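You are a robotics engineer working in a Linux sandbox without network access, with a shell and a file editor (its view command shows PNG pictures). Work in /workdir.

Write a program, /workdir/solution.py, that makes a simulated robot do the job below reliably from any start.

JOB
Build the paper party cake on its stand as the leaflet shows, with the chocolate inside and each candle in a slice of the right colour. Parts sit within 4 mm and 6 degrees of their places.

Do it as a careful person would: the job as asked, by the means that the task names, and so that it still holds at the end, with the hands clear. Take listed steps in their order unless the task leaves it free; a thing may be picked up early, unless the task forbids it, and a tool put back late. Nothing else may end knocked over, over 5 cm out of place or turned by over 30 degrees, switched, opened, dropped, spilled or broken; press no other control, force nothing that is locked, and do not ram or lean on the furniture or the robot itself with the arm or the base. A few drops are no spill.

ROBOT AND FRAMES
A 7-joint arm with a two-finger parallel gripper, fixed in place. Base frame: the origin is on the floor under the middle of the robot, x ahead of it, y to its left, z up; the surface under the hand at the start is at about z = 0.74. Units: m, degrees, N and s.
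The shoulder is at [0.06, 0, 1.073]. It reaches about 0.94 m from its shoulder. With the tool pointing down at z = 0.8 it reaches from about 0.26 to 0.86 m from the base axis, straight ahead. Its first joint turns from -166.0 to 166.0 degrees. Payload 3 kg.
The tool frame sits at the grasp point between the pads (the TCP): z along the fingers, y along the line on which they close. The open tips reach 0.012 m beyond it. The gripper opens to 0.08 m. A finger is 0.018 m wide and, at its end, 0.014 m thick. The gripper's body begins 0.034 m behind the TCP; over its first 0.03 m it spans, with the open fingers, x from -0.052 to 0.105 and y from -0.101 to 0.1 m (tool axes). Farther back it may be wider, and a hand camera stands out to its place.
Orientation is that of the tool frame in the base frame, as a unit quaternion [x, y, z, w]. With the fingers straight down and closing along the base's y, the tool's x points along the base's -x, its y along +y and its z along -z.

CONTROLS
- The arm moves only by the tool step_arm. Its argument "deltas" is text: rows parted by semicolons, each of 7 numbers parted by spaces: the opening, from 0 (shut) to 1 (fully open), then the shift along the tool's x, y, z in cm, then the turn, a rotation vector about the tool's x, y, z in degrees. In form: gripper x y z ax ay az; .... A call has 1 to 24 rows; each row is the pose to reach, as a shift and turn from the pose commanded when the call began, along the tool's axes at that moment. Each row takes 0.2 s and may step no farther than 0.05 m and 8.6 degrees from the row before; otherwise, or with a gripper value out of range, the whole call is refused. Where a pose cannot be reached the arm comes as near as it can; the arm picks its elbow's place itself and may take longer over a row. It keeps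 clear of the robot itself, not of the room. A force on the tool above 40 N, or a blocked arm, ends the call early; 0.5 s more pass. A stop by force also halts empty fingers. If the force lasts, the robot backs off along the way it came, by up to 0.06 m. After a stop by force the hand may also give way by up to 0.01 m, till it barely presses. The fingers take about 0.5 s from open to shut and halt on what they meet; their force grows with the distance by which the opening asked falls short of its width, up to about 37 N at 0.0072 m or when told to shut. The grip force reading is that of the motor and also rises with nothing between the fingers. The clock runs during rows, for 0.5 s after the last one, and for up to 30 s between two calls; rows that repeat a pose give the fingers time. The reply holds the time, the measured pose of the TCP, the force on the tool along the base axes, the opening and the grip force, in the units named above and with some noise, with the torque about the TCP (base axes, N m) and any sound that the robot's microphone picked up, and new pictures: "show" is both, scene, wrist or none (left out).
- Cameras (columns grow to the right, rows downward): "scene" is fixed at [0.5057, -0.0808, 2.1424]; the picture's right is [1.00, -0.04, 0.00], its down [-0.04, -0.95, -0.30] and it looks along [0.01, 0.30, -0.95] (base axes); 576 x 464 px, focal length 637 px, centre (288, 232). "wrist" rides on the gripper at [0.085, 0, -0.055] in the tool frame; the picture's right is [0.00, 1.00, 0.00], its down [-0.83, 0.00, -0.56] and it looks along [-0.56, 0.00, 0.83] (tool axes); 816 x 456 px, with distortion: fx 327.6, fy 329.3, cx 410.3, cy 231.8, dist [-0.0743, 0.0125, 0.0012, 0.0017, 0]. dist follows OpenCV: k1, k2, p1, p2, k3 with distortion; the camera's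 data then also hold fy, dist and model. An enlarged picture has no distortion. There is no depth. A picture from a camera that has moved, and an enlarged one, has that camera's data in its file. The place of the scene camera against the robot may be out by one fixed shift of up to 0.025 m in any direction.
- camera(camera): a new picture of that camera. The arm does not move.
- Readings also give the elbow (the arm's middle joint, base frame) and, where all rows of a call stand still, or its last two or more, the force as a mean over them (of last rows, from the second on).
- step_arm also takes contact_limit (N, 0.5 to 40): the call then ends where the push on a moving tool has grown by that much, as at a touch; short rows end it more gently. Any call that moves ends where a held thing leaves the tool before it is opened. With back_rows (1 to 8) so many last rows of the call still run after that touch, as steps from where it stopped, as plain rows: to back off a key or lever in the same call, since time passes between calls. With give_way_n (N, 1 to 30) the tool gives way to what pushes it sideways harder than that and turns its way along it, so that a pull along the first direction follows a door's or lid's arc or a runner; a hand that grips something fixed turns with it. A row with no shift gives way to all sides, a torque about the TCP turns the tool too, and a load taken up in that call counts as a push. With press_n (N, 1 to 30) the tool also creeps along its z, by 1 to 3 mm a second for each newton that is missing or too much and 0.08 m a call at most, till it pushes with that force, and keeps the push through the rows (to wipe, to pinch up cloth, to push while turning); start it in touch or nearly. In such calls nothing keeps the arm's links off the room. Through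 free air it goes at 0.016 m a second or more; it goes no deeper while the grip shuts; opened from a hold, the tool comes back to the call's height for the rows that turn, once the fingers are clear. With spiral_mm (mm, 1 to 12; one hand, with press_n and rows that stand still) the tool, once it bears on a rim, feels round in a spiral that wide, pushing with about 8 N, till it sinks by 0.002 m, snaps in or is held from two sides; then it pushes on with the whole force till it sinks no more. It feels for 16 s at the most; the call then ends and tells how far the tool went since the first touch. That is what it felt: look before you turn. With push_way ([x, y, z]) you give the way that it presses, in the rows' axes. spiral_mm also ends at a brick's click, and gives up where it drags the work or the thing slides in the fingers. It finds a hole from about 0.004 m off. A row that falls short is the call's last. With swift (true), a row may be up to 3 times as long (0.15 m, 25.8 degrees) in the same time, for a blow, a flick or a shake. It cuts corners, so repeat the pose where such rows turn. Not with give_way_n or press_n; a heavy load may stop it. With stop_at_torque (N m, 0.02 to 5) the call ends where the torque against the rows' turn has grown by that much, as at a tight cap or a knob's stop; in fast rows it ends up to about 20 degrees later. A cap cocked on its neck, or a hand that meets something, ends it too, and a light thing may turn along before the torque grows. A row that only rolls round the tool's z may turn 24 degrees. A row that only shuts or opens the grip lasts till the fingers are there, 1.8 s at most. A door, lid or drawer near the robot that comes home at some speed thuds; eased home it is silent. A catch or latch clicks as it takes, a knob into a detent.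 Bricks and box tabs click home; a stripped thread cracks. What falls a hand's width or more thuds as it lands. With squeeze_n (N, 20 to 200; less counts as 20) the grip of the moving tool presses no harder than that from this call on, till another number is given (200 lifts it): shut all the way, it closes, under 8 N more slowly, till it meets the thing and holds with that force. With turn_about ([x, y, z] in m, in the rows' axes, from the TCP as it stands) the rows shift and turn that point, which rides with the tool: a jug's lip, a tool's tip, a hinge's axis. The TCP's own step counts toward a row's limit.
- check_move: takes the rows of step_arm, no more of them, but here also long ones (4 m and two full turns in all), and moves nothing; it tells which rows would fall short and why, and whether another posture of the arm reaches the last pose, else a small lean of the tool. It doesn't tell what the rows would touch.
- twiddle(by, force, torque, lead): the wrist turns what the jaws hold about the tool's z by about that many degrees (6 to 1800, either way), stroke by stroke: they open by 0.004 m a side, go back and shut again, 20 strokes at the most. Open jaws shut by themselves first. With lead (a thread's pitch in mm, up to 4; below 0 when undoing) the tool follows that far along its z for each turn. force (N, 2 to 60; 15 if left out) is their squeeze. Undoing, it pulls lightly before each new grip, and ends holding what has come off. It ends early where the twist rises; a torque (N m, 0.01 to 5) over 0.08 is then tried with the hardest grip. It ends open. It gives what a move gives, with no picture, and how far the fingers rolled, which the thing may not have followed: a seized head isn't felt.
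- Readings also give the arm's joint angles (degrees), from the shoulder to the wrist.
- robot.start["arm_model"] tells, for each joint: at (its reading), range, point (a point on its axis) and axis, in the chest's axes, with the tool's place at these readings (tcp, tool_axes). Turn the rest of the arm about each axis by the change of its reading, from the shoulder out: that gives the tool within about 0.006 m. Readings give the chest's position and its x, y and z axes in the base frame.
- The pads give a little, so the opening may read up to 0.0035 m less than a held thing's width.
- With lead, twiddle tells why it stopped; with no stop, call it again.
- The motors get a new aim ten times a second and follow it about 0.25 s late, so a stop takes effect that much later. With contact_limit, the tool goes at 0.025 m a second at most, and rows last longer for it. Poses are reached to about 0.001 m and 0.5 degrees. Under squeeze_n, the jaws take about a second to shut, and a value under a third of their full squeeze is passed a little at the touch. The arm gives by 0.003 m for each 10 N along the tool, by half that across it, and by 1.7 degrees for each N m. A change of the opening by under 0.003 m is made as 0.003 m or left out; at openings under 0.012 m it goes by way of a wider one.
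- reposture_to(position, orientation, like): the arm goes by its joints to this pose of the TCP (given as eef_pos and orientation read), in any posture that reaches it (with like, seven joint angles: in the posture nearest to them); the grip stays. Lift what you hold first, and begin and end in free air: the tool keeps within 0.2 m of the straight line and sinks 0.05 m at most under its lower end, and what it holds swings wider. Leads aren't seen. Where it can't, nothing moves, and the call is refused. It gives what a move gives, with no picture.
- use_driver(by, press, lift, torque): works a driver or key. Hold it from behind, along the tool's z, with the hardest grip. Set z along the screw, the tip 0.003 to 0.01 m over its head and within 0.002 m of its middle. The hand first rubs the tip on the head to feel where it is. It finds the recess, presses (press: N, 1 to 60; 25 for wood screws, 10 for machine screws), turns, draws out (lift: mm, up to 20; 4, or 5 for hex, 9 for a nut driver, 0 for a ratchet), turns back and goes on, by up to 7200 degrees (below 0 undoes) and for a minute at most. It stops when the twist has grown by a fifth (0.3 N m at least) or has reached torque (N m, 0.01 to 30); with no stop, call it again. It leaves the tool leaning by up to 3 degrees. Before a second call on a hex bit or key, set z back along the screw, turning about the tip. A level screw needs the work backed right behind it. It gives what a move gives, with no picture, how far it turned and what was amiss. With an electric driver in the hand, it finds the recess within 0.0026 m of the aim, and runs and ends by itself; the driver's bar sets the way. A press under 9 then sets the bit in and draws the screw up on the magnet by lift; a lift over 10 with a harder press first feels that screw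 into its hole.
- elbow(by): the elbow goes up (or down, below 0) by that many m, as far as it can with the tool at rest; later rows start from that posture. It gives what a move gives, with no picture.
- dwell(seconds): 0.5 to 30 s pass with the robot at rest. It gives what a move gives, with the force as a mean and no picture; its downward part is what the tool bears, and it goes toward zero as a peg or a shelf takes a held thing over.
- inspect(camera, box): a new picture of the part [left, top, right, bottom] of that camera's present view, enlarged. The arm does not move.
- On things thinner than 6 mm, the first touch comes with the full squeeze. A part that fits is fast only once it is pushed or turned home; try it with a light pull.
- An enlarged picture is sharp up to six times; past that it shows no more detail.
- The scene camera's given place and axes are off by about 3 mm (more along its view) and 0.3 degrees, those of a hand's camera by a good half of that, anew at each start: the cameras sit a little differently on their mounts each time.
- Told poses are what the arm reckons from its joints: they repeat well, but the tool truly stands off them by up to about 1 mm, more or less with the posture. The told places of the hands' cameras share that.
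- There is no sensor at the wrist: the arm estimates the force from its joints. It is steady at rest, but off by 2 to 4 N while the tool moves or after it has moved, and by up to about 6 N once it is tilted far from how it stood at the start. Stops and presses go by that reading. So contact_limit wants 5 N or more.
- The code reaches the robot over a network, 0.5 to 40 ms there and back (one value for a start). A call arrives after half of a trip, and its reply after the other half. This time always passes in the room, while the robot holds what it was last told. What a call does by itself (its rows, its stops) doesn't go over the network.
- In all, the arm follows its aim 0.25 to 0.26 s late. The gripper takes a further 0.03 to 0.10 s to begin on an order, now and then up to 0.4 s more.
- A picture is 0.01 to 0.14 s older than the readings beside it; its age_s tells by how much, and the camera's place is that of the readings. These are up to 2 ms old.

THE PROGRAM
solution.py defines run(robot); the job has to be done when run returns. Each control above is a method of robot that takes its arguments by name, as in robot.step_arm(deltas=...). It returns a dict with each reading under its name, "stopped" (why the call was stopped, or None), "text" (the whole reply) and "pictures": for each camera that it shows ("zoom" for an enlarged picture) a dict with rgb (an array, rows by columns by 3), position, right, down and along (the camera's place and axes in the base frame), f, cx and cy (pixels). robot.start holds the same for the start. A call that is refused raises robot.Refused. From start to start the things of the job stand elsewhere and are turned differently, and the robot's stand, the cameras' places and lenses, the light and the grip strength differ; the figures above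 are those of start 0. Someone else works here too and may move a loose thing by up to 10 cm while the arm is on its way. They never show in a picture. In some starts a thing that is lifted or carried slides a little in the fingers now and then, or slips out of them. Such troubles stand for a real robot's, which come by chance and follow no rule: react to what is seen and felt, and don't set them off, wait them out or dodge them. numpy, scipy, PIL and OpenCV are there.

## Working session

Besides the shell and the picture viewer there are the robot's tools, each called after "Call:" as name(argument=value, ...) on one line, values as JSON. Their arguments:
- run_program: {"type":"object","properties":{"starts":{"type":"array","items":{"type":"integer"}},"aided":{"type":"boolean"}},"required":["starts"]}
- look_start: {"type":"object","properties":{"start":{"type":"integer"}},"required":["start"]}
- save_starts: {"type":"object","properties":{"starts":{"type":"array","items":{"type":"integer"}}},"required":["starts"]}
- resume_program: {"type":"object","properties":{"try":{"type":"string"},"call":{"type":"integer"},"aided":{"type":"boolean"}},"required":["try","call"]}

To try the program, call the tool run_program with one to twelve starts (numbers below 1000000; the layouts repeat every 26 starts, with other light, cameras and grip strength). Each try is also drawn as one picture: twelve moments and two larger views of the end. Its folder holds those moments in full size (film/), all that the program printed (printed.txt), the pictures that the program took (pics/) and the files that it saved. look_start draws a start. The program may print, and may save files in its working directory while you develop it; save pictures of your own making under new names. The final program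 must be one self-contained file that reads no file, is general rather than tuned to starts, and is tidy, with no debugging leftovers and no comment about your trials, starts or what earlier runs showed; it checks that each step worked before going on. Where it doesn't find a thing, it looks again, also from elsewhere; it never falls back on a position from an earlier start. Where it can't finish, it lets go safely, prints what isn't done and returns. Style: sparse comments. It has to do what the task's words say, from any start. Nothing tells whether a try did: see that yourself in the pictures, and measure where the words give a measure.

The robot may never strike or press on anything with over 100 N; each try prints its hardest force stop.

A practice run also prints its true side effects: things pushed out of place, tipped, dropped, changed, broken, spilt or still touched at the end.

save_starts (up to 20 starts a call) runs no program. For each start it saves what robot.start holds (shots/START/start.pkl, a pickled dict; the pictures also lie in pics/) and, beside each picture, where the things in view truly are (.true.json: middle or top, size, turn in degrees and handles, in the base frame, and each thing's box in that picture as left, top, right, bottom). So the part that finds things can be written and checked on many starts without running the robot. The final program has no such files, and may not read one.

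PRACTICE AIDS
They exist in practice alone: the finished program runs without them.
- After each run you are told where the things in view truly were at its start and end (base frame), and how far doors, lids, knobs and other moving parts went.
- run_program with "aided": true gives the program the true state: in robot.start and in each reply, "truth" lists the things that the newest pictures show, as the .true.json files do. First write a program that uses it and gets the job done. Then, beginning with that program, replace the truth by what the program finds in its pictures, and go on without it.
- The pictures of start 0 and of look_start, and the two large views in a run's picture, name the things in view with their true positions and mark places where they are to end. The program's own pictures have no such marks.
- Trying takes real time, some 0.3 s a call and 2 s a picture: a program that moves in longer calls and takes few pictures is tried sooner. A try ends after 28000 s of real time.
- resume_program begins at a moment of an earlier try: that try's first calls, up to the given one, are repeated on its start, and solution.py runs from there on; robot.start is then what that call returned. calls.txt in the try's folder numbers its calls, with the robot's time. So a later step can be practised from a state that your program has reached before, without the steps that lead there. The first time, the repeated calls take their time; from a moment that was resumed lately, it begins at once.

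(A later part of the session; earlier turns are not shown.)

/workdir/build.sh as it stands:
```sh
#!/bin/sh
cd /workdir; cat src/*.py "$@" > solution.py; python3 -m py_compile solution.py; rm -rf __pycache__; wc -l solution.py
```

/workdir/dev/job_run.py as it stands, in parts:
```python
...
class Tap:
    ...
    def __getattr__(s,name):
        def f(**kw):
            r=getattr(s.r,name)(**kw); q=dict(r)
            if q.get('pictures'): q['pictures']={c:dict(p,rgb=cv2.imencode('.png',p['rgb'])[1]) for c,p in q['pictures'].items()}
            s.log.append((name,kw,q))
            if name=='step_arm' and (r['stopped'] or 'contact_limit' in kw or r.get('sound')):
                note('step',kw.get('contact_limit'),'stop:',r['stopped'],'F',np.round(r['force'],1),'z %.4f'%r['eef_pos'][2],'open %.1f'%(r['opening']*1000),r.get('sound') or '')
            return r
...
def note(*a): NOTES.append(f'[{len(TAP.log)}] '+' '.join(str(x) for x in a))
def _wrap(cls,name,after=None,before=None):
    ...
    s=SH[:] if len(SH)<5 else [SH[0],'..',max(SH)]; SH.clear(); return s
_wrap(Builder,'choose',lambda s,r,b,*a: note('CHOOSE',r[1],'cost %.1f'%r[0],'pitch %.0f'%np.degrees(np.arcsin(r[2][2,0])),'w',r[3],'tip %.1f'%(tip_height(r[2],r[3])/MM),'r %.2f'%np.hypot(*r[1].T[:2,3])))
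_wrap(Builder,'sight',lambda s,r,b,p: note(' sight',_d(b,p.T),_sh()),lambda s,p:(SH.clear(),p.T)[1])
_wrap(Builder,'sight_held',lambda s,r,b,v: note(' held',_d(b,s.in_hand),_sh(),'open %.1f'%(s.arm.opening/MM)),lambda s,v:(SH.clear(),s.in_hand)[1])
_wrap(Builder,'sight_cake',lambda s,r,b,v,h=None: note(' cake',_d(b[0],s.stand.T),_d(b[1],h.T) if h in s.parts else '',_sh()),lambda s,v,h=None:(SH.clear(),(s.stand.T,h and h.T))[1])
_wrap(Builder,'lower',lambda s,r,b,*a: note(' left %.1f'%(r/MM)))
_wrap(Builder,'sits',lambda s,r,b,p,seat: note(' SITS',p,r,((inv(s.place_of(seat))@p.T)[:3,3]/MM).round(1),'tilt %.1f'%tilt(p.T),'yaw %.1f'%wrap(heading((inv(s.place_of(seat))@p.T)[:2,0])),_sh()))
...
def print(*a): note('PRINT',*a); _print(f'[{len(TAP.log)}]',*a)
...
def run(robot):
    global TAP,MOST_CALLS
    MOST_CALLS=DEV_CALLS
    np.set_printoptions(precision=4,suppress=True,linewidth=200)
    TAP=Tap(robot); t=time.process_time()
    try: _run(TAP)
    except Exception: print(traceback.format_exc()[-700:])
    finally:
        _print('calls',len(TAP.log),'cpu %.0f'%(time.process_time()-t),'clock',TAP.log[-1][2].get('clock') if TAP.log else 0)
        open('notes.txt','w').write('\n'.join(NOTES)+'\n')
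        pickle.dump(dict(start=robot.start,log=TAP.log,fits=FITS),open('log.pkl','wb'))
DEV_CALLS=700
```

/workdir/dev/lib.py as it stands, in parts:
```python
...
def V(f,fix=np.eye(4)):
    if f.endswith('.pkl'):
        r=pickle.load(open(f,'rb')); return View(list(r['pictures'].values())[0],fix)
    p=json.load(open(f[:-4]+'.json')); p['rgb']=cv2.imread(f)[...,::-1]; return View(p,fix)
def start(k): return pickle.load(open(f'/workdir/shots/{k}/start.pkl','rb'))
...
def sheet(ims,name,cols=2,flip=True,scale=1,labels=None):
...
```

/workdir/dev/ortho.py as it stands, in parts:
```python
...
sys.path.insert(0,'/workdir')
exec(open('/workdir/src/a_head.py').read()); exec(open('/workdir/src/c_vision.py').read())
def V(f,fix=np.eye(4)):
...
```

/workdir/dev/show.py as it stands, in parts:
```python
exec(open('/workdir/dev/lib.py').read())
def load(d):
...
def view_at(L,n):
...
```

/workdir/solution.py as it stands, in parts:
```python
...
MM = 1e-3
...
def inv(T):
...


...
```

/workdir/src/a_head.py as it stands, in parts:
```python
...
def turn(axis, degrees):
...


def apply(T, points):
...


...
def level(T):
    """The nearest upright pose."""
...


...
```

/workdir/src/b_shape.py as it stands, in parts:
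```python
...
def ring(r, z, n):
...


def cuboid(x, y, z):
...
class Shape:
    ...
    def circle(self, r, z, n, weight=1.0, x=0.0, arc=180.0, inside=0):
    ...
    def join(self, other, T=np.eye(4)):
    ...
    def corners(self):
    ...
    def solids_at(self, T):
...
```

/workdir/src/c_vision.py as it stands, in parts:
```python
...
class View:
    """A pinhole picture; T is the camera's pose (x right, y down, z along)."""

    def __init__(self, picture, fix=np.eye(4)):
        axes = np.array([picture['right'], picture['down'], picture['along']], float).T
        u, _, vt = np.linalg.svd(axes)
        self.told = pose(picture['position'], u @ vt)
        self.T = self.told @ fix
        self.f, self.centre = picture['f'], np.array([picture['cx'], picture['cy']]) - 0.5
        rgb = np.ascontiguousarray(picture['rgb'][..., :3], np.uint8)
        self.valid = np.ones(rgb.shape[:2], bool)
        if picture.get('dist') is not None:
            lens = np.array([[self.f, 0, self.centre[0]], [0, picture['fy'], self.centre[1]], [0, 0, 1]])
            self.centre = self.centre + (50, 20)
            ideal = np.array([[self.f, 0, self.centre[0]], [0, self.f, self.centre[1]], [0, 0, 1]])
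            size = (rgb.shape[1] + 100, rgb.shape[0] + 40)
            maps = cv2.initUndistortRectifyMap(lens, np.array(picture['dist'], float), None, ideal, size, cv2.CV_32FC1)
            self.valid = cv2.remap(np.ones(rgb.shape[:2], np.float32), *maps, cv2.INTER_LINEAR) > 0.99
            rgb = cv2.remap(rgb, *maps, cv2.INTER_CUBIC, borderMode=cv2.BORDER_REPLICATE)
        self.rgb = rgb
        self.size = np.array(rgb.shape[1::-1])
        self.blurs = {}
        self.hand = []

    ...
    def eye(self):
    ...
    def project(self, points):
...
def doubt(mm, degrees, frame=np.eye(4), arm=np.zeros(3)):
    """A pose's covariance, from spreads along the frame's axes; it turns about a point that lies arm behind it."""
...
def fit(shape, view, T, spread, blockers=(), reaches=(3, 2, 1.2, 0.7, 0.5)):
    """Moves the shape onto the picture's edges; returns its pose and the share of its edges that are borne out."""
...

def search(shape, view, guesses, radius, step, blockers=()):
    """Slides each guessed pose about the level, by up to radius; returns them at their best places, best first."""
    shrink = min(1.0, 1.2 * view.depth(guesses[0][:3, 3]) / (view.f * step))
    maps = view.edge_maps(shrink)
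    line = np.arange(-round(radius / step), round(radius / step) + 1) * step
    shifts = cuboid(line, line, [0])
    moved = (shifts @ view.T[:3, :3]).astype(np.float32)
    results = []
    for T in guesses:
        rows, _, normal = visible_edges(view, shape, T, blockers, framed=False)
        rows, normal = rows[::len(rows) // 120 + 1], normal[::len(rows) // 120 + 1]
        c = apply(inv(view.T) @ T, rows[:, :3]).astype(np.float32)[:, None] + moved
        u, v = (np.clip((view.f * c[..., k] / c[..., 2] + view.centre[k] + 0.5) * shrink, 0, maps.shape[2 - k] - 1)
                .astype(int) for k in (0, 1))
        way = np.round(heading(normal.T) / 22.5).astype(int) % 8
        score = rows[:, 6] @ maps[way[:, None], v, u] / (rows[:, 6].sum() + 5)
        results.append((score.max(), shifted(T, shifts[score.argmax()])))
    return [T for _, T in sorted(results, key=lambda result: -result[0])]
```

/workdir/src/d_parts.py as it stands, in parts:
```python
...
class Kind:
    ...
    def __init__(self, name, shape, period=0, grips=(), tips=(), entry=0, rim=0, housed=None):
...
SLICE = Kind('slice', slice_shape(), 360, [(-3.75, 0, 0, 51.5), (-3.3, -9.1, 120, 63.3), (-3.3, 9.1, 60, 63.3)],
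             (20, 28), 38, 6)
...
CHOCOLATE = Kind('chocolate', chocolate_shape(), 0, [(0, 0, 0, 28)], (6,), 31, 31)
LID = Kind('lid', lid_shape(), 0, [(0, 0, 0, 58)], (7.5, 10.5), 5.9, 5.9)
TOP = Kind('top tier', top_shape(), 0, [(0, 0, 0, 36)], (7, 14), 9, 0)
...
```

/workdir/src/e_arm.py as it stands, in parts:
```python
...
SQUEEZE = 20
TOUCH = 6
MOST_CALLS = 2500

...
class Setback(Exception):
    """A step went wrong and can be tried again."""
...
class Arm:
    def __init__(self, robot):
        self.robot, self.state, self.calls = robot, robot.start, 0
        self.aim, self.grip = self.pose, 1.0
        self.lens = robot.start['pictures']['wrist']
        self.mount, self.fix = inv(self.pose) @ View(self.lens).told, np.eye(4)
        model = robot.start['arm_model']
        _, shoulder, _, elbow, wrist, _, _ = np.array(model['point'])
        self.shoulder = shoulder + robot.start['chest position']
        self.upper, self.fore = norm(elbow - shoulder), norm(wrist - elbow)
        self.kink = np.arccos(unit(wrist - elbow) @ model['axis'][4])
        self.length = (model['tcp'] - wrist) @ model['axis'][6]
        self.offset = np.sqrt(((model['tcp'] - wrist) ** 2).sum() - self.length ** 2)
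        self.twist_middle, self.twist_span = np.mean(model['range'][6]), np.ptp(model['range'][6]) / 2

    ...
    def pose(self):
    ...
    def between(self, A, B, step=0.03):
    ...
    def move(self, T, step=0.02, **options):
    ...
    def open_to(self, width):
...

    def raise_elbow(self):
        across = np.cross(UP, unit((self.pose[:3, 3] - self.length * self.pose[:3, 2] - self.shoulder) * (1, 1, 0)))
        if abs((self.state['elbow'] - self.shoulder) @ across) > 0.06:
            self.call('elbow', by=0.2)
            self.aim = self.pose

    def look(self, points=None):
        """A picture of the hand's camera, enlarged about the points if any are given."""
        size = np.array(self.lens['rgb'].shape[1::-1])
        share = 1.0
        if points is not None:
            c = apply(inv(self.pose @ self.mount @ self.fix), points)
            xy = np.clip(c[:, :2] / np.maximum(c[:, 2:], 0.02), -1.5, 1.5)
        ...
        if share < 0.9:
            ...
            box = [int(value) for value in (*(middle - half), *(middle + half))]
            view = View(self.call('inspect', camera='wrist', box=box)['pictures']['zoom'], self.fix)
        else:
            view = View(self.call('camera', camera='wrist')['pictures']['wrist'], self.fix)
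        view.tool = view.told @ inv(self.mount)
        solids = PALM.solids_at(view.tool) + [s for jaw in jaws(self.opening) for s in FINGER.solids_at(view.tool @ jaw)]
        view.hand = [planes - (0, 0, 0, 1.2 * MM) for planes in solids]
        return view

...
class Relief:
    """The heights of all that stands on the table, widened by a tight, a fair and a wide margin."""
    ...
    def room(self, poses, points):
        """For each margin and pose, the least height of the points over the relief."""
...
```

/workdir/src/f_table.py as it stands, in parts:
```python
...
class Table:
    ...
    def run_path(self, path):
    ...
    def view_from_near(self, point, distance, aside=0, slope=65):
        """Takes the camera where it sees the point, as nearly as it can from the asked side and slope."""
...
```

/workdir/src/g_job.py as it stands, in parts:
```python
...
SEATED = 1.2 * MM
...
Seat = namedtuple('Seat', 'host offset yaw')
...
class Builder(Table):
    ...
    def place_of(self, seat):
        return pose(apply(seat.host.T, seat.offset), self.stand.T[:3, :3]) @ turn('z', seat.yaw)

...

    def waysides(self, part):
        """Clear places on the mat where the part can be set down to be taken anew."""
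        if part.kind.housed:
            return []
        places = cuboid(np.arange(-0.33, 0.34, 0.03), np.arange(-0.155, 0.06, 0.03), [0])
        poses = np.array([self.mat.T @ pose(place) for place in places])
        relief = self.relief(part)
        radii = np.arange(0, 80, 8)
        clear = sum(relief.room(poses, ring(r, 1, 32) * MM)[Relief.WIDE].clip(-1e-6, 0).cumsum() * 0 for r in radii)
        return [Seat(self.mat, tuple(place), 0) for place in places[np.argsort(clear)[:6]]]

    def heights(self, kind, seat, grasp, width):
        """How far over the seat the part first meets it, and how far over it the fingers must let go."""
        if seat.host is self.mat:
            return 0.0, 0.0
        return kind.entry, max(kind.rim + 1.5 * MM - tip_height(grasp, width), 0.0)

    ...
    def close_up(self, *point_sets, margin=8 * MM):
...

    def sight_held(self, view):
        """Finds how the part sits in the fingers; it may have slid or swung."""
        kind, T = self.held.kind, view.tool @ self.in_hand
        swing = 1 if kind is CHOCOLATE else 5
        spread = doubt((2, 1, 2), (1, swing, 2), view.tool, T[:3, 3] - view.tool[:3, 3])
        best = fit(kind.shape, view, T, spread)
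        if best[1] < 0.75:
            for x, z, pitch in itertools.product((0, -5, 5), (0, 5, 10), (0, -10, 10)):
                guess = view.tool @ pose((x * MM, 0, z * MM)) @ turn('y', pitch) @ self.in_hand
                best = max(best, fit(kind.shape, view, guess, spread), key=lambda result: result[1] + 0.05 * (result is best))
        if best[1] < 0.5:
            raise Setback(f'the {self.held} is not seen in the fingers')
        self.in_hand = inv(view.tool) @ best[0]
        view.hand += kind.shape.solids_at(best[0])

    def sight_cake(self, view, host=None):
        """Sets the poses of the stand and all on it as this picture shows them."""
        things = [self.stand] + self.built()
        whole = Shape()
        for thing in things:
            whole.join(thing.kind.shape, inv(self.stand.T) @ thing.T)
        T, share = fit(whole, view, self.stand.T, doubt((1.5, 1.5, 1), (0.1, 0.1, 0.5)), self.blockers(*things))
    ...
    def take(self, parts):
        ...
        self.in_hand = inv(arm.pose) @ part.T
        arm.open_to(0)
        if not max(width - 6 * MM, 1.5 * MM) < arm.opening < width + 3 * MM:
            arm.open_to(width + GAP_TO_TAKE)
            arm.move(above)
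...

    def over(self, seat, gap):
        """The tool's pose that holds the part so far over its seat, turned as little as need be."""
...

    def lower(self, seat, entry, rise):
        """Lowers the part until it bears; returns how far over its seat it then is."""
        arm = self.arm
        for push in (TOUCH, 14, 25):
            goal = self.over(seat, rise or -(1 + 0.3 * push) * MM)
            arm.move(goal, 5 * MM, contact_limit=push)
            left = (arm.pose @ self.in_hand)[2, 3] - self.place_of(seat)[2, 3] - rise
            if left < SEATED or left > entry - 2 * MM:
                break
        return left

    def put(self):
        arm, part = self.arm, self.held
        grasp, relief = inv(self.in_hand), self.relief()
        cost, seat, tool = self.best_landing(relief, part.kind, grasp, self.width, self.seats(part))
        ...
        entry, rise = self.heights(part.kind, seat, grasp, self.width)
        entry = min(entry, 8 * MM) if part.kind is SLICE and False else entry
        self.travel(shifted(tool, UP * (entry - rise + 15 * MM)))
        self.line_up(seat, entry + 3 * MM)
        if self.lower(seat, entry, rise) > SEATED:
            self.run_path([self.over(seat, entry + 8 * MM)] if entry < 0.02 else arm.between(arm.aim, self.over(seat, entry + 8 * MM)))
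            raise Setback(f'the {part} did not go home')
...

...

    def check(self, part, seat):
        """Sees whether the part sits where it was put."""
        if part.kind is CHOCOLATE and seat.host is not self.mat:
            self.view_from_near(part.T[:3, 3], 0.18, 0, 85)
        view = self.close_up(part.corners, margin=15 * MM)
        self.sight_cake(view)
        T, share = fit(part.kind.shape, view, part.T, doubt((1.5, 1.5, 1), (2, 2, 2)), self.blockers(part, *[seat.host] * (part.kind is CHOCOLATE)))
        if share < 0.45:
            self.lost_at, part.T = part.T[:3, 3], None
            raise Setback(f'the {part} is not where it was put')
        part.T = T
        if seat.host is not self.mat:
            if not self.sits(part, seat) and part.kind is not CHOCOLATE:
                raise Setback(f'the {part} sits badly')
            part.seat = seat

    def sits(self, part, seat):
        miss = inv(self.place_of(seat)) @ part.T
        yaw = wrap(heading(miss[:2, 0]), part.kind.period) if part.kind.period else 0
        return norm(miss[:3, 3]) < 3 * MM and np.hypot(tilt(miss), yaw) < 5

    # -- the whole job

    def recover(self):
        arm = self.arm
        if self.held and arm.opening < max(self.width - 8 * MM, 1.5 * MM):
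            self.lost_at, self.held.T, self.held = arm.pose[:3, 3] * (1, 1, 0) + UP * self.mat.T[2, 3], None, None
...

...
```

```bash
cd /workdir && python3 - <<'E'
def sub(p,*pairs):
    s=open(p).read()
    for a,b in pairs:
        assert a in s,(p,a[:50]); s=s.replace(a,b)
    open(p,'w').write(s)
open('dev/sub.py','w').write('''def sub(p,*pairs):
    p='/workdir/src/'+p; s=open(p).read()
    for a,b in pairs:
        assert s.count(a)==1,(p,s.count(a),a[:60]); s=s.replace(a,b)
    open(p,'w').write(s)
def redef(p,name,text):
    """replaces the def of that name (up to the next def/class/comment at the same or lower indent)"""
    import re
    p='/workdir/src/'+p; s=open(p).read()
    m=re.search(r'^( *)def '+name+r'\\(.*\\n(?:(?:\\1 +\\S.*)?\\n)*',s,re.M); assert m,name
    old=m.group(0); tail=len(old)-len(old.rstrip('\\n'))
    s=s[:m.start()]+(text.strip('\\n')+'\\n'*tail if text.strip() else '')+s[m.end():]; open(p,'w').write(s)
''')
exec(open('dev/sub.py').read())
sub('c_vision.py',("def __init__(self, picture, fix=np.eye(4)):","def __init__(self, picture):"),
("""        self.told = pose(picture['position'], u @ vt)
        self.T = self.told @ fix
""","""        self.T = pose(picture['position'], u @ vt)
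"""),
('''def search(shape, view, guesses, radius, step, blockers=()):
    """Slides each guessed pose about the level, by up to radius; returns them at their best places, best first."""''',
'''def search(shape, view, guesses, radius, step, blockers=(), plane=np.eye(3)[:2]):
    """Slides each guessed pose about the plane, by up to radius; returns them at their best places, best first."""'''),
("shifts = cuboid(line, line, [0])","shifts = np.array(list(itertools.product(line, line))) @ plane"))
sub('e_arm.py',("View(self.lens).told","View(self.lens).T"),
("['pictures']['zoom'], self.fix)","['pictures']['zoom'])"),("['pictures']['wrist'], self.fix)","['pictures']['wrist'])"),
("        view.tool = view.told @ inv(self.mount)\n","        view.tool = pose(self.pose[:3, 3], (view.T @ inv(self.mount))[:3, :3])\n        view.T = view.tool @ self.mount @ self.fix\n"))
sub('d_parts.py',("(7.5, 10.5), 5.9, 5.9)","(8.5, 10.5), 5.9, 5.9)"))
redef('g_job.py','waysides','''
    def waysides(self, part):
        """Clear places on the mat where the part can be set down to be taken anew."""
        places = cuboid(np.arange(-0.33, 0.34, 0.015), np.arange(-0.17, 0.075, 0.015), [0])
        poses = np.array([self.mat.T @ pose(place) for place in places])
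        relief, size = self.relief(part), norm(part.kind.shape.corners[:, :2], axis=1).max()
        cost = 10 * np.abs(norm(poses[:, :2, 3], axis=1) - 0.55)
        for radius in np.arange(0, size + 0.045, 5 * MM):
            taken = relief.room(poses, ring(radius, MM, 48))[Relief.WIDE] < 0
            cost[taken] += np.inf if radius < size + 5 * MM else 1
        best = [k for k in np.argsort(cost)[:40:4] if np.isfinite(cost[k]) and not part.kind.housed]
        return [Seat(self.mat, tuple(places[k]), 0) for k in best]
''')
redef('g_job.py','sight_held','''
    def sight_held(self, view):
        """Finds how the part sits in the fingers; it is squashed a little, and may have slid or swung."""
        kind, tool = self.held.kind, view.tool
        give = 1 if kind is CHOCOLATE else min(self.arm.opening / self.width, 1)
        squash = inv(self.in_hand) @ np.diag([1, give, 1, 1]) @ self.in_hand
        swing = 1 if kind is CHOCOLATE else 4

        def refine(T):
            return fit(kind.shape, view, T, doubt((2, 1, 2), (1, swing, 2), tool, T[:3, 3] - tool[:3, 3]))

        T, share = refine(tool @ self.in_hand @ squash)
        if share < 0.8:
            guesses = [tool @ turn('y', a * swing) @ self.in_hand @ squash for a in range(-7, 8)]
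            others = [refine(T) for T in search(kind.shape, view, guesses, 16 * MM, 0.8 * MM, plane=tool[:3, [0, 2]].T)[:5]]
            T, share = max([(T, share + 0.04), *others], key=lambda result: result[1])
        if share < 0.55:
            raise Setback(f'the {self.held} is not seen in the fingers')
        self.in_hand = inv(tool) @ T @ inv(squash)
        view.hand += kind.shape.solids_at(T)
''')
redef('g_job.py','check','''
    def check(self, part, seat):
        """Sees whether the part sits where it was put."""
        kind = part.kind
        inside = kind is CHOCOLATE and seat.host is not self.mat
        if inside:
            self.view_from_near(part.T[:3, 3], 0.18, 0, 85)
        view = self.close_up(part.corners, margin=15 * MM)
        self.sight_cake(view)
        blockers = self.blockers(part, *[seat.host] * inside)
        home = level(pose((*part.T[:2, 3], self.place_of(seat)[2, 3]), part.T[:3, :3]))
        home, fair = fit(kind.shape, view, home, doubt((2, 2, 0.15), (0.1, 0.1, 2)), blockers, reaches=(4, 3, 2, 1.2, 0.7, 0.5))
        T, share = fit(kind.shape, view, part.T, doubt((1.5, 1.5, 1.5), (3, 3, 2)), blockers)
        if max(fair, share) < 0.5:
            self.lost_at, part.T = part.T[:3, 3], None
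            raise Setback(f'the {part} is not where it was put')
        part.T = T if share > fair + 0.1 else home
        if seat.host is not self.mat:
            if not self.sits(part, seat) and not inside:
                raise Setback(f'the {part} sits badly')
            part.seat = seat
''')
sub('g_job.py',("        entry = min(entry, 8 * MM) if part.kind is SLICE and False else entry\n",""),
("self.run_path([self.over(seat, entry + 8 * MM)] if entry < 0.02 else arm.between(arm.aim, self.over(seat, entry + 8 * MM)))","self.run_path(arm.between(arm.aim, self.over(seat, entry + 8 * MM), 10 * MM))"),
("kind.rim + 1.5 * MM - tip","kind.rim + 1.2 * MM - tip"),
("pose(apply(seat.host.T, seat.offset), ","pose(apply(level(seat.host.T), seat.offset), "))
s=open('dev/job_run.py').read()
s=s.replace("'stop:',r['stopped'],","'stop:',str(r['stopped'])[8:17] if 'as much as was asked' in str(r['stopped']) else r['stopped'],")
s=s.replace("TAP.log[-1][2].get('clock') if TAP.log else 0","max([r.get('clock',0) for _,_,r in TAP.log]+[0])").replace("'w',r[3],","'w %.0f'%(r[3]/MM),")
s=s.replace("DEV_CALLS=700","DEV_CALLS=560")
open('dev/job_run.py','w').write(s)
s=open('dev/lib.py').read().replace("[0],fix)","[0])").replace("View(p,fix)","View(p)"); open('dev/lib.py','w').write(s)
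E
./build.sh dev/job_run.py
```

```text
1356 solution.py
```

Call:
run_program(starts=[3])

```text
start 3: the program ran to its end; ended at 337 s after 275 calls; force stops 0; side effects: none; picture: runs/013_start3/film.png
truly, at the start (base frame, m): cake slice box middle [0.416, 0.586, 0.768], turned -45.0 degrees; paper candle middle [0.622, 0.375, 0.782], turned -45.0 degrees; cake slice box middle [0.26, 0.448, 0.768], turned 152.0 degrees; paper candle middle [0.654, 0.343, 0.782], turned -45.0 degrees; cake slice box middle [0.216, 0.739, 0.766], turned -29.0 degrees; paper candle middle [0.615, 0.304, 0.782], turned -45.0 degrees; cake slice box middle [0.322, 0.332, 0.768], turned 41.0 degrees; paper candle middle [0.686, 0.311, 0.782], turned -45.0 degrees; cake slice box middle [0.188, 0.541, 0.768], turned -147.0 degrees; paper candle middle [0.583, 0.336, 0.782], turned -45.0 degrees; cake slice box middle [0.255, 0.623, 0.768], turned -153.0 degrees; paper candle middle [0.647, 0.272, 0.782], turned -45.0 degrees; round tier box middle [0.673, 0.43, 0.767], turned 61.0 degrees; foil-wrapped chocolate middle [0.742, 0.255, 0.758], turned -45.0 degrees; round tier lid middle [0.578, 0.098, 0.761], turned -61.0 degrees; small top tier middle [0.596, 0.21, 0.761], turned -51.0 degrees
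truly, at the end (base frame, m): cake slice box middle [0.469, 0.487, 0.804], turned -165.0 degrees; paper candle middle [0.622, 0.375, 0.782], turned -45.0 degrees; cake slice box middle [0.432, 0.452, 0.804], turned -105.0 degrees; paper candle middle [0.654, 0.343, 0.782], turned -45.0 degrees; cake slice box middle [0.53, 0.426, 0.804], turned 74.0 degrees; cake slice box middle [0.494, 0.391, 0.804], turned 14.0 degrees; paper candle middle [0.686, 0.311, 0.782], turned -45.0 degrees; cake slice box middle [0.445, 0.404, 0.804], turned -45.0 degrees; cake slice box middle [0.517, 0.474, 0.804], turned 134.0 degrees; round tier box middle [0.673, 0.43, 0.767], turned 60.0 degrees; foil-wrapped chocolate middle [0.742, 0.255, 0.758], turned -45.0 degrees; round tier lid middle [0.578, 0.098, 0.761], turned -61.0 degrees; small top tier middle [0.596, 0.21, 0.761], turned -51.0 degrees; star topper middle [0.697, 0.209, 0.783], turned -45.0 degrees; cake stand middle [0.481, 0.439, 0.77], turned -45.0 degrees; cake project board middle [0.445, 0.403, 0.751], turned -45.0 degrees
[153] Trying again: the brown slice sits badly.
[169] Trying again: the brown slice sits badly.
[190] Trying again: the brown slice sits badly.
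[206] Trying again: the brown slice sits badly.
[224] Trying again: the brown slice sits badly.
[240] Trying again: the brown slice sits badly.
[256] Trying again: the brown slice sits badly.
[275] Trying again: the brown slice sits badly.
[275] Stopped: the brown slice sits badly.
[275] Not done: the brown slice is not in its place.
[275] Not done: the teal round tier box is not in its place.
[275] Not done: the gold chocolate is not in its place.
[275] Not done: the white lid is not in its place.
[275] Not done: the pink top tier is not in its place.
[275] Not done: the gold star is not in its place.
[275] Not done: the blue candle is not in its place.
[275] Not done: the blue candle is not in its place.
[275] Not done: the blue candle is not in its place.
[275] Not done: the yellow candle is not in its place.
[275] Not done: the yellow candle is not in its place.
[275] Not done: the yellow candle is not in its place.
calls 275 cpu 18 clock 336.9
```

```bash
cd /workdir && grep "fix\|SITS" runs/013_start3/notes.txt | head -9| cut -c1-130; sed -n '/^\[13[4-9]\]/,/PRINT/p' runs/013_start3/notes.txt | head -16 | cut -c1-110; python3 dev/show.py 013_start3 149 153
```

```text
[42] fix [1.3 0.5 0.1] [ 0.03 -0.11 -0.14] stand [0.4809 0.4385 0.7848] missing []
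[60]  SITS pink slice True [ 0.3 -0.4 -0.2] tilt 0.0 yaw 0.1 [0.82, 0.85]
[79]  SITS pink slice True [-0.1  0.   0.1] tilt 0.0 yaw 0.3 [0.93, 0.93]
[97]  SITS pink slice True [ 0.5  0.6 -0. ] tilt 0.0 yaw -0.0 [0.91, 0.91]
[117]  SITS brown slice True [ 0.1  0.1 -0.1] tilt 0.0 yaw -0.1 [0.81, 0.87]
[136]  SITS brown slice True [-0.1  0.3 -0.1] tilt 0.0 yaw -0.3 [0.93, 0.93]
[153]  SITS brown slice False [ 0.1 -2.8 -2. ] tilt 1.3 yaw 0.1 [0.7, 0.84]
[169]  SITS brown slice False [ 0.  -2.7 -2. ] tilt 1.4 yaw 0.0 [0.69, 0.85]
[190]  SITS brown slice False [-0.2 -3.1 -2.5] tilt 1.3 yaw -0.3 [0.56, 0.75]
[136]  cake [-0.3 -0.   0.2] [0. 0. 0.]  [0.81]
[136]  SITS brown slice True [-0.1  0.3 -0.1] tilt 0.0 yaw -0.3 [0.93, 0.93]
[136] CHOOSE brown slice cost 5.2 pitch 0 w 52 tip 20.0 r 0.52
[139]  sight [-0.2  0.6 -0.5] [-0.   0.1 -0.1] [0.82]
[141] step 6 stop: None F [-0.3 -0.1  0.3] z 0.7807 open 61.3 
[142]  sight [0.1 0.1 0. ] [-0.  0. -0.] [0.81]
[147]  held [-0.  -0.5  0.4] [ 0.3 -0.1 -0. ] [0.89] open 48.4
[147]  cake [-0.   0.3 -0. ] [0.  0.  0.1]  [0.89]
[149]  held [ 0.1  0.  -0. ] [-0.  0. -0.] [0.88] open 48.4
[149]  cake [ 0.2 -0.3 -0.1] [ 0.  0. -0.]  [0.87]
[150] step 6 stop: in row 10 F [ 1.5 -3.3  1. ] z 0.8169 open 48.3 
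[150]  left -0.2
[153]  cake [0.2 0.  0.1] [ 0.   0.  -0.1]  [0.86]
[153]  SITS brown slice False [ 0.1 -2.8 -2. ] tilt 1.3 yaw 0.1 [0.7, 0.84]
[153] PRINT Trying again: the brown slice sits badly.
```

View /tmp/a.png

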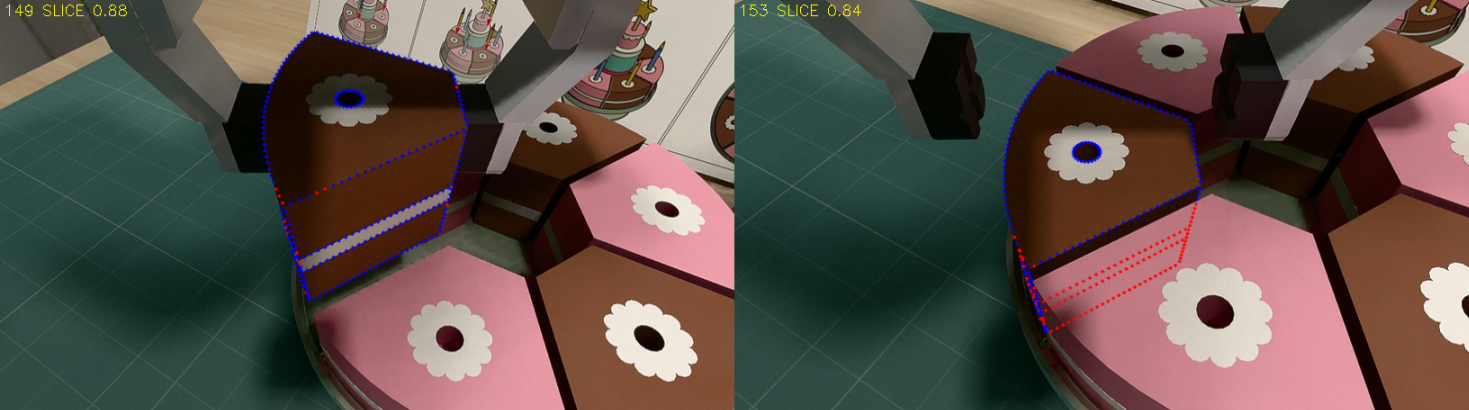

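```bash
cd /workdir && cat > /tmp/t16.py <<'E'
exec(open('/workdir/dev/show.py').read().split("if __name__")[0])
L=load('013_start3'); ims=[]
g=lambda im:(255*(im/255.)**0.5).astype(np.uint8)
for n,k in((153,1),(142,0)):
    v,F=view_at(L,n-1); T=F[k][2]; p=v.project(apply(T,SLICE.shape.corners[1::2])); c=(p.min(0)+p.max(0))/2
    im=cv2.resize(g(v.rgb),None,fx=2.4,fy=2.4,interpolation=cv2.INTER_CUBIC)
    e=SLICE.shape.edges; e=e[e[:,2]>0.037]
    for q in (v.project(apply(T,e[:,:3]))+.5)*2.4-.5: cv2.circle(im,(int(q[0]*16),int(q[1]*16)),22,(0,255,0),-1,cv2.LINE_AA,4)
    ims.append(cv2.getRectSubPix(im,(720,680),tuple(map(float,c*2.4))))
sheet(ims,'/tmp/a.png')
E
python3 /tmp/t16.py
```

```text
(no output)
```

View /tmp/a.png

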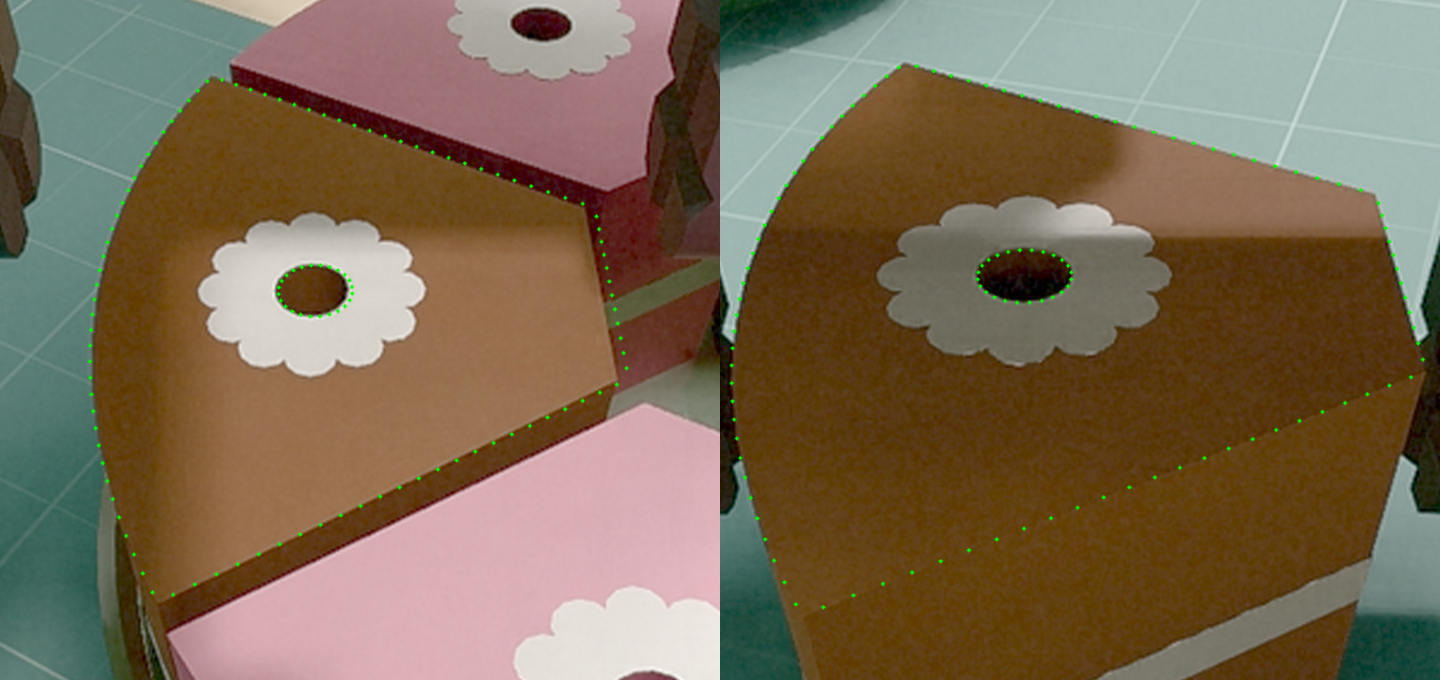

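```bash
cd /workdir && cat > /tmp/t17.py <<'E'
exec(open('/workdir/dev/show.py').read().split("if __name__")[0])
for d in sys.argv[1:]:
  L=load(d); last=None; out=[]
  for n,(name,kw,r) in enumerate(L['log']):
    if name!='step_arm': continue
    g=float(kw['deltas'].split()[0])*80
    if last is not None and abs(g-last)>0.01: out.append(f"[{n+1}] {g:.1f}>{r['opening']*1000:.1f}/{r['grip_force']:.0f}N")
    last=g
  print(d,*out,sep='  ')
E
python3 /tmp/t17.py 012_start3 013_start3
```

```text
012_start3  [45] 61.5>62.0/0N  [50] 0.0>49.2/17N  [60] 57.5>57.2/0N  [64] 61.5>61.2/0N  [69] 0.0>49.1/17N  [81] 57.5>57.1/0N  [86] 61.5>61.1/0N  [91] 0.0>49.0/18N  [99] 57.5>58.0/0N  [105] 61.5>62.0/0N  [110] 0.0>49.2/16N  [120] 57.5>57.4/0N  [125] 61.5>61.4/0N  [130] 0.0>49.0/18N  [137] 57.5>57.0/0N  [141] 61.5>61.1/0N  [146] 0.0>48.7/16N  [156] 57.5>58.0/0N  [160] 68.0>68.0/0N  [165] 0.0>56.1/19N  [175] 64.0>64.1/0N  [179] 38.0>39.0/0N  [184] 0.0>26.1/19N  [193] 34.0>34.1/0N  [198] 68.0>68.1/0N  [203] 0.0>55.3/17N  [212] 64.0>64.3/0N  [216] 46.0>46.2/0N  [221] 0.0>34.7/19N  [228] 42.0>41.6/0N  [232] 17.2>17.5/0N  [237] 0.0>7.2/22N  [251] 13.2>13.2/0N
013_start3  [45] 61.5>62.0/0N  [50] 0.0>49.2/17N  [58] 57.5>57.2/0N  [62] 61.5>61.2/0N  [67] 0.0>49.3/18N  [77] 57.5>57.3/0N  [82] 61.5>61.3/0N  [87] 0.0>49.2/18N  [95] 57.5>57.2/0N  [101] 61.5>61.2/0N  [106] 0.0>49.1/17N  [115] 57.5>57.1/0N  [120] 61.5>61.1/0N  [125] 0.0>49.3/19N  [134] 57.5>57.3/0N  [138] 61.5>61.3/0N  [143] 0.0>49.1/17N  [151] 57.5>57.3/0N  [155] 61.5>61.3/0N  [160] 0.0>48.4/17N  [167] 57.5>57.4/0N  [171] 61.5>61.4/0N  [180] 0.0>47.9/18N  [188] 57.5>57.8/0N  [192] 61.5>61.7/0N  [197] 0.0>47.9/17N  [204] 57.5>57.8/0N  [208] 61.5>61.8/0N  [215] 0.0>47.9/17N  [222] 57.5>57.8/0N  [226] 61.5>61.8/0N  [231] 0.0>47.9/17N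  [238] 57.5>57.8/0N  [242] 61.5>61.8/0N  [247] 0.0>47.5/18N  [254] 57.5>57.5/0N  [258] 61.5>61.5/0N  [265] 0.0>47.4/18N  [273] 57.5>57.2/0N
```

```bash
cd /workdir && cat > solution.py <<'E'
def run(robot):
    def go(w,z=0,n=2,**k):
        r=robot.step_arm(deltas=';'.join([f'{w/80:.4f} 0 0 {z} 0 0 0']*n),**k); return f"{r['opening']*1000:.1f}/{r['grip_force']:.1f}"
    for sq in (20,200):
        for w in (52,51.5,51,50.5,50,49.5):
            go(61.5,squeeze_n=sq); a=go(w); b=go(w,-1); c=go(w,0,6); d=go(w,1)
            print(sq,w,a,b,c,d)
    go(61.5); robot.camera(camera='wrist')
E
head -c 600 runs/013_start3/calls.txt | head -3 | cut -c1-150; sed -n 48,51p runs/013_start3/calls.txt | cut -c1-120
```

```text
1 2.4 s step_arm
2 2.4 s camera
3 5.4 s step_arm
48 59.8 s step_arm
49 59.9 s inspect
50 61.2 s step_arm
51 62.8 s step_arm
```

Call:
resume_program(try="013_start3", call=49)

```text
start 3: the program ran to its end; ended at 132 s after 62 calls; force stops 0; side effects: pc slice0 broken; picture: runs/014_start3/film.png
truly, at the start (base frame, m): cake slice box middle [0.416, 0.586, 0.768], turned -45.0 degrees; paper candle middle [0.622, 0.375, 0.782], turned -45.0 degrees; cake slice box middle [0.26, 0.448, 0.768], turned 152.0 degrees; paper candle middle [0.654, 0.343, 0.782], turned -45.0 degrees; cake slice box middle [0.216, 0.739, 0.766], turned -29.0 degrees; paper candle middle [0.615, 0.304, 0.782], turned -45.0 degrees; cake slice box middle [0.322, 0.332, 0.768], turned 41.0 degrees; paper candle middle [0.686, 0.311, 0.782], turned -45.0 degrees; cake slice box middle [0.188, 0.541, 0.768], turned -147.0 degrees; paper candle middle [0.583, 0.336, 0.782], turned -45.0 degrees; cake slice box middle [0.255, 0.623, 0.768],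 turned -153.0 degrees; paper candle middle [0.647, 0.272, 0.782], turned -45.0 degrees; round tier box middle [0.673, 0.43, 0.767], turned 61.0 degrees; foil-wrapped chocolate middle [0.742, 0.255, 0.758], turned -45.0 degrees; round tier lid middle [0.578, 0.098, 0.761], turned -61.0 degrees; small top tier middle [0.596, 0.21, 0.761], turned -51.0 degrees
truly, at the end (base frame, m): cake slice box middle [0.416, 0.586, 0.768], turned -45.0 degrees; paper candle middle [0.622, 0.375, 0.782], turned -45.0 degrees; cake slice box middle [0.26, 0.448, 0.768], turned 152.0 degrees; paper candle middle [0.654, 0.343, 0.782], turned -45.0 degrees; cake slice box middle [0.216, 0.739, 0.766], turned -28.0 degrees; paper candle middle [0.686, 0.311, 0.782], turned -45.0 degrees; cake slice box middle [0.188, 0.541, 0.768], turned -147.0 degrees; cake slice box middle [0.255, 0.623, 0.768], turned -153.0 degrees; round tier box middle [0.673, 0.43, 0.767], turned 61.0 degrees; foil-wrapped chocolate middle [0.742, 0.255, 0.758], turned -45.0 degrees; round tier lid middle [0.578, 0.098, 0.761], turned -61.0 degrees; small top tier middle [0.596, 0.21, 0.761], turned -51.0 degrees; star topper middle [0.697, 0.209, 0.783], turned -45.0 degrees; cake stand middle [0.481, 0.438, 0.77], turned -45.0 degrees; cake project board middle [0.445, 0.403, 0.751], turned -45.0 degrees; cake leaflet middle [0.664, 0.657, 0.873], turned -47.0 degrees
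20 52 51.9/0.0 51.9/0.1 51.9/0.1 51.9/0.1
20 51.5 51.9/0.1 51.9/0.1 51.9/0.0 51.9/0.1
20 51 51.9/0.2 51.9/0.0 51.9/0.0 51.9/0.6
20 50.5 51.9/0.1 51.9/0.0 51.9/0.0 51.9/0.1
20 50 50.7/5.0 50.7/4.7 50.7/4.7 50.7/4.4
20 49.5 50.4/6.5 50.4/7.5 50.4/7.1 50.4/7.0
200 52 52.4/0.0 52.4/0.1 52.4/0.1 52.4/0.0
200 51.5 51.5/0.1 51.5/0.0 51.5/0.4 51.5/0.3
200 51 51.2/2.2 51.2/2.1 51.2/2.3 51.2/2.5
200 50.5 50.9/3.3 50.9/3.4 50.9/3.8 50.9/3.2
200 50 50.9/4.3 50.9/4.2 50.9/4.0 50.9/4.4
200 49.5 45.6/23.3 49.2/0.1 49.2/0.1 49.2/0.1
```

```bash
cd /workdir && cat > solution.py <<'E'
def run(robot):
    def go(w,z=0,n=2,**k):
        r=robot.step_arm(deltas=';'.join([f'{w/80:.5f} 0 0 {z} 0 0 0']*n),squeeze_n=20,**k); return r['opening']*1000,r['grip_force']
    go(61.5,-4)
    out=[]
    for w in (52,51.6,51.2,50.8,50.4,50,49.6):
        a=go(61.5)[0]; b=go(w)[0]; out.append(f'{a:.1f}:{w}>{b:.1f}')
    print('air',*out); out=[]
    for d in (3,3.2,3.5,3.8,4.3,4.6,5.4):
        a=go(61.5)[0]; b=go(a-d)[0]; out.append(f'{a:.1f}-{d}>{b-a:.1f}')
    print('air',*out)
    go(61.5); go(61.5,4)
    for o in (61.5,55.5):
        out=[]
        for w in (51.2,50.9,50.6,50.3,50,49.8,49.6,49.4,49.2,49,48.5)[:11 if o<60 else 7]:
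            a=go(o)[0]; b,f=go(w); c,g=go(w,0,5); out.append(f'{a:.1f}:{w}>{b:.1f}/{f:.1f}'+(f'({c:.1f}/{g:.1f})' if abs(b-c)>.15 else ''))
        print(*out)
    go(61.5)
E
```

```text
(no output)
```

Call:
resume_program(try="013_start3", call=49)

```text
start 3: the program ran to its end; ended at 164 s after 86 calls; force stops 0; side effects: pc slice0 broken; picture: runs/015_start3/film.png
truly, at the start (base frame, m): cake slice box middle [0.416, 0.586, 0.768], turned -45.0 degrees; paper candle middle [0.622, 0.375, 0.782], turned -45.0 degrees; cake slice box middle [0.26, 0.448, 0.768], turned 152.0 degrees; paper candle middle [0.654, 0.343, 0.782], turned -45.0 degrees; cake slice box middle [0.216, 0.739, 0.766], turned -29.0 degrees; paper candle middle [0.615, 0.304, 0.782], turned -45.0 degrees; cake slice box middle [0.322, 0.332, 0.768], turned 41.0 degrees; paper candle middle [0.686, 0.311, 0.782], turned -45.0 degrees; cake slice box middle [0.188, 0.541, 0.768], turned -147.0 degrees; paper candle middle [0.583, 0.336, 0.782], turned -45.0 degrees; cake slice box middle [0.255, 0.623, 0.768], turned -153.0 degrees; paper candle middle [0.647, 0.272, 0.782], turned -45.0 degrees; round tier box middle [0.673, 0.43, 0.767], turned 61.0 degrees; foil-wrapped chocolate middle [0.742, 0.255, 0.758], turned -45.0 degrees; round tier lid middle [0.578, 0.098, 0.761], turned -61.0 degrees; small top tier middle [0.596, 0.21, 0.761], turned -51.0 degrees
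truly, at the end (base frame, m): cake slice box middle [0.416, 0.586, 0.768], turned -45.0 degrees; paper candle middle [0.622, 0.375, 0.782], turned -45.0 degrees; cake slice box middle [0.26, 0.448, 0.768], turned 152.0 degrees; paper candle middle [0.654, 0.343, 0.782], turned -45.0 degrees; cake slice box middle [0.216, 0.739, 0.766], turned -28.0 degrees; paper candle middle [0.686, 0.311, 0.782], turned -45.0 degrees; cake slice box middle [0.188, 0.541, 0.768], turned -147.0 degrees; cake slice box middle [0.255, 0.623, 0.768], turned -153.0 degrees; round tier box middle [0.673, 0.43, 0.767], turned 61.0 degrees; foil-wrapped chocolate middle [0.742, 0.255, 0.758], turned -45.0 degrees; round tier lid middle [0.578, 0.098, 0.761], turned -61.0 degrees; small top tier middle [0.596, 0.21, 0.761], turned -51.0 degrees; star topper middle [0.697, 0.209, 0.783], turned -45.0 degrees; cake stand middle [0.481, 0.438, 0.77], turned -45.0 degrees; cake project board middle [0.445, 0.403, 0.751], turned -45.0 degrees; cake leaflet middle [0.664, 0.657, 0.873], turned -47.0 degrees
air 62.0:52>51.9 61.9:51.6>51.9 61.9:51.2>51.9 61.9:50.8>51.9 61.9:50.4>51.9 61.9:50>49.0 61.9:49.6>49.9
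air 61.9-3>-3.1 61.9-3.2>-3.1 61.9-3.5>-3.1 61.9-3.8>-4.0 61.9-4.3>-4.0 61.9-4.6>-5.0 61.9-5.4>-5.0
61.9:51.2>51.8/0.1 61.8:50.9>50.8/4.6 61.8:50.6>51.8/0.0 61.8:50.3>51.8/0.0 61.8:50>51.7/0.1 61.7:49.8>50.7/5.0 61.7:49.6>50.8/4.5
55.7:51.2>51.2/1.6 55.2:50.9>50.3/7.1 55.3:50.6>51.0/2.8 55.0:50.3>50.9/3.4 55.9:50>50.9/3.2 55.9:49.8>50.7/4.8 55.7:49.6>49.5/0.0 55.5:49.4>50.5/0.1 55.5:49.2>49.6/0.1 55.5:49>50.6/0.1 55.5:48.5>47.6/0.1
```

```bash
cd /workdir && python3 - <<'E'
exec(open('dev/sub.py').read())
sub('e_arm.py',('''    def raise_elbow(self):''','''    def pinch(self, width):
        """Grips a soft part lightly: an opening a millimetre under its width would crush it."""
        for _ in range(8):
            self.open_to(width + 4.5 * MM)
            self.open_to(width - 0.85 * MM)
            if self.state['grip_force'] > LIGHT_GRIP:
                return True
            width = min(width, self.opening + self.state['grip_force'] * 0.14 * MM)
        return False

    def clasp(self, width):
        """Grips a stick with the least steady squeeze."""
        self.open_to(0)
        return width - 4 * MM < self.opening < width + 2 * MM

    def raise_elbow(self):'''),("TOUCH = 6\n","LIGHT_GRIP = 2.7\nTOUCH = 6\n"))
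sub('g_job.py',('''        arm.open_to(0)
        if not max(width - 6 * MM, 1.5 * MM) < arm.opening < width + 3 * MM:
''','''        if not (arm.clasp(width) if part.kind.housed else arm.pinch(width)):
'''),
("        if self.held and arm.opening < max(self.width - 8 * MM, 1.5 * MM):","        if self.held and (arm.opening < 2 * MM or arm.state['grip_force'] < 0.6):"),
("            return fit(kind.shape, view, T, doubt((2, 1, 2), (1, swing, 2), tool, T[:3, 3] - tool[:3, 3]))",
 "            return fit(kind.shape, view, T, doubt((2, 1, 2), (1, swing, 2), tool, T[:3, 3] - tool[:3, 3]), blockers)"),
("        kind, tool = self.held.kind, view.tool\n","        kind, tool, blockers = self.held.kind, view.tool, self.blockers()\n"),
("            others = [refine(T) for T in search(kind.shape, view, guesses, 16 * MM, 0.8 * MM, plane=tool[:3, [0, 2]].T)[:5]]\n            T, share = max([(T, share + 0.04), *others], key=lambda result: result[1])",
 "            guesses = search(kind.shape, view, guesses, 16 * MM, 0.8 * MM, blockers, tool[:3, [0, 2]].T)\n            T, share = max([(T, share + 0.04), *map(refine, guesses[:5])], key=lambda result: result[1])"))
redef('g_job.py','lower','''
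    def lower(self, seat, entry, rise):
        """Lowers the part until it bears; returns how far over its seat it then is."""
        arm, kind = self.arm, self.held.kind
        for push in (TOUCH, 12, 20)[:3 if kind.housed else 2]:
            stopped = arm.move(self.over(seat, rise or -(0.3 * push - 0.8) * MM), 5 * MM, contact_limit=push)
            view = self.close_up(apply(arm.pose @ self.in_hand, kind.shape.corners), margin=15 * MM)
            self.sight_held(view)
            self.sight_cake(view)
            left = (arm.pose @ self.in_hand)[2, 3] - self.place_of(seat)[2, 3] - rise
            if left < SEATED or left > entry - 2 * MM:
                break
        return left
''')
s=open('dev/job_run.py').read()
s=s.replace("_wrap(Builder,'lower'","_wrap(Arm,'pinch',lambda s,r,b,w: note(' pinch',r,'tries',(s.calls-b)//2,'%.1f/%.1fN'%(s.opening/MM,s.state['grip_force'])),lambda s,w:s.calls)\n_wrap(Builder,'lower'")
s=s.replace("'open %.1f'%(s.arm.opening/MM))","'open %.1f/%.1f'%(s.arm.opening/MM,s.arm.state['grip_force']))")
open('dev/job_run.py','w').write(s)
E
./build.sh dev/job_run.py
```

```text
1374 solution.py
```

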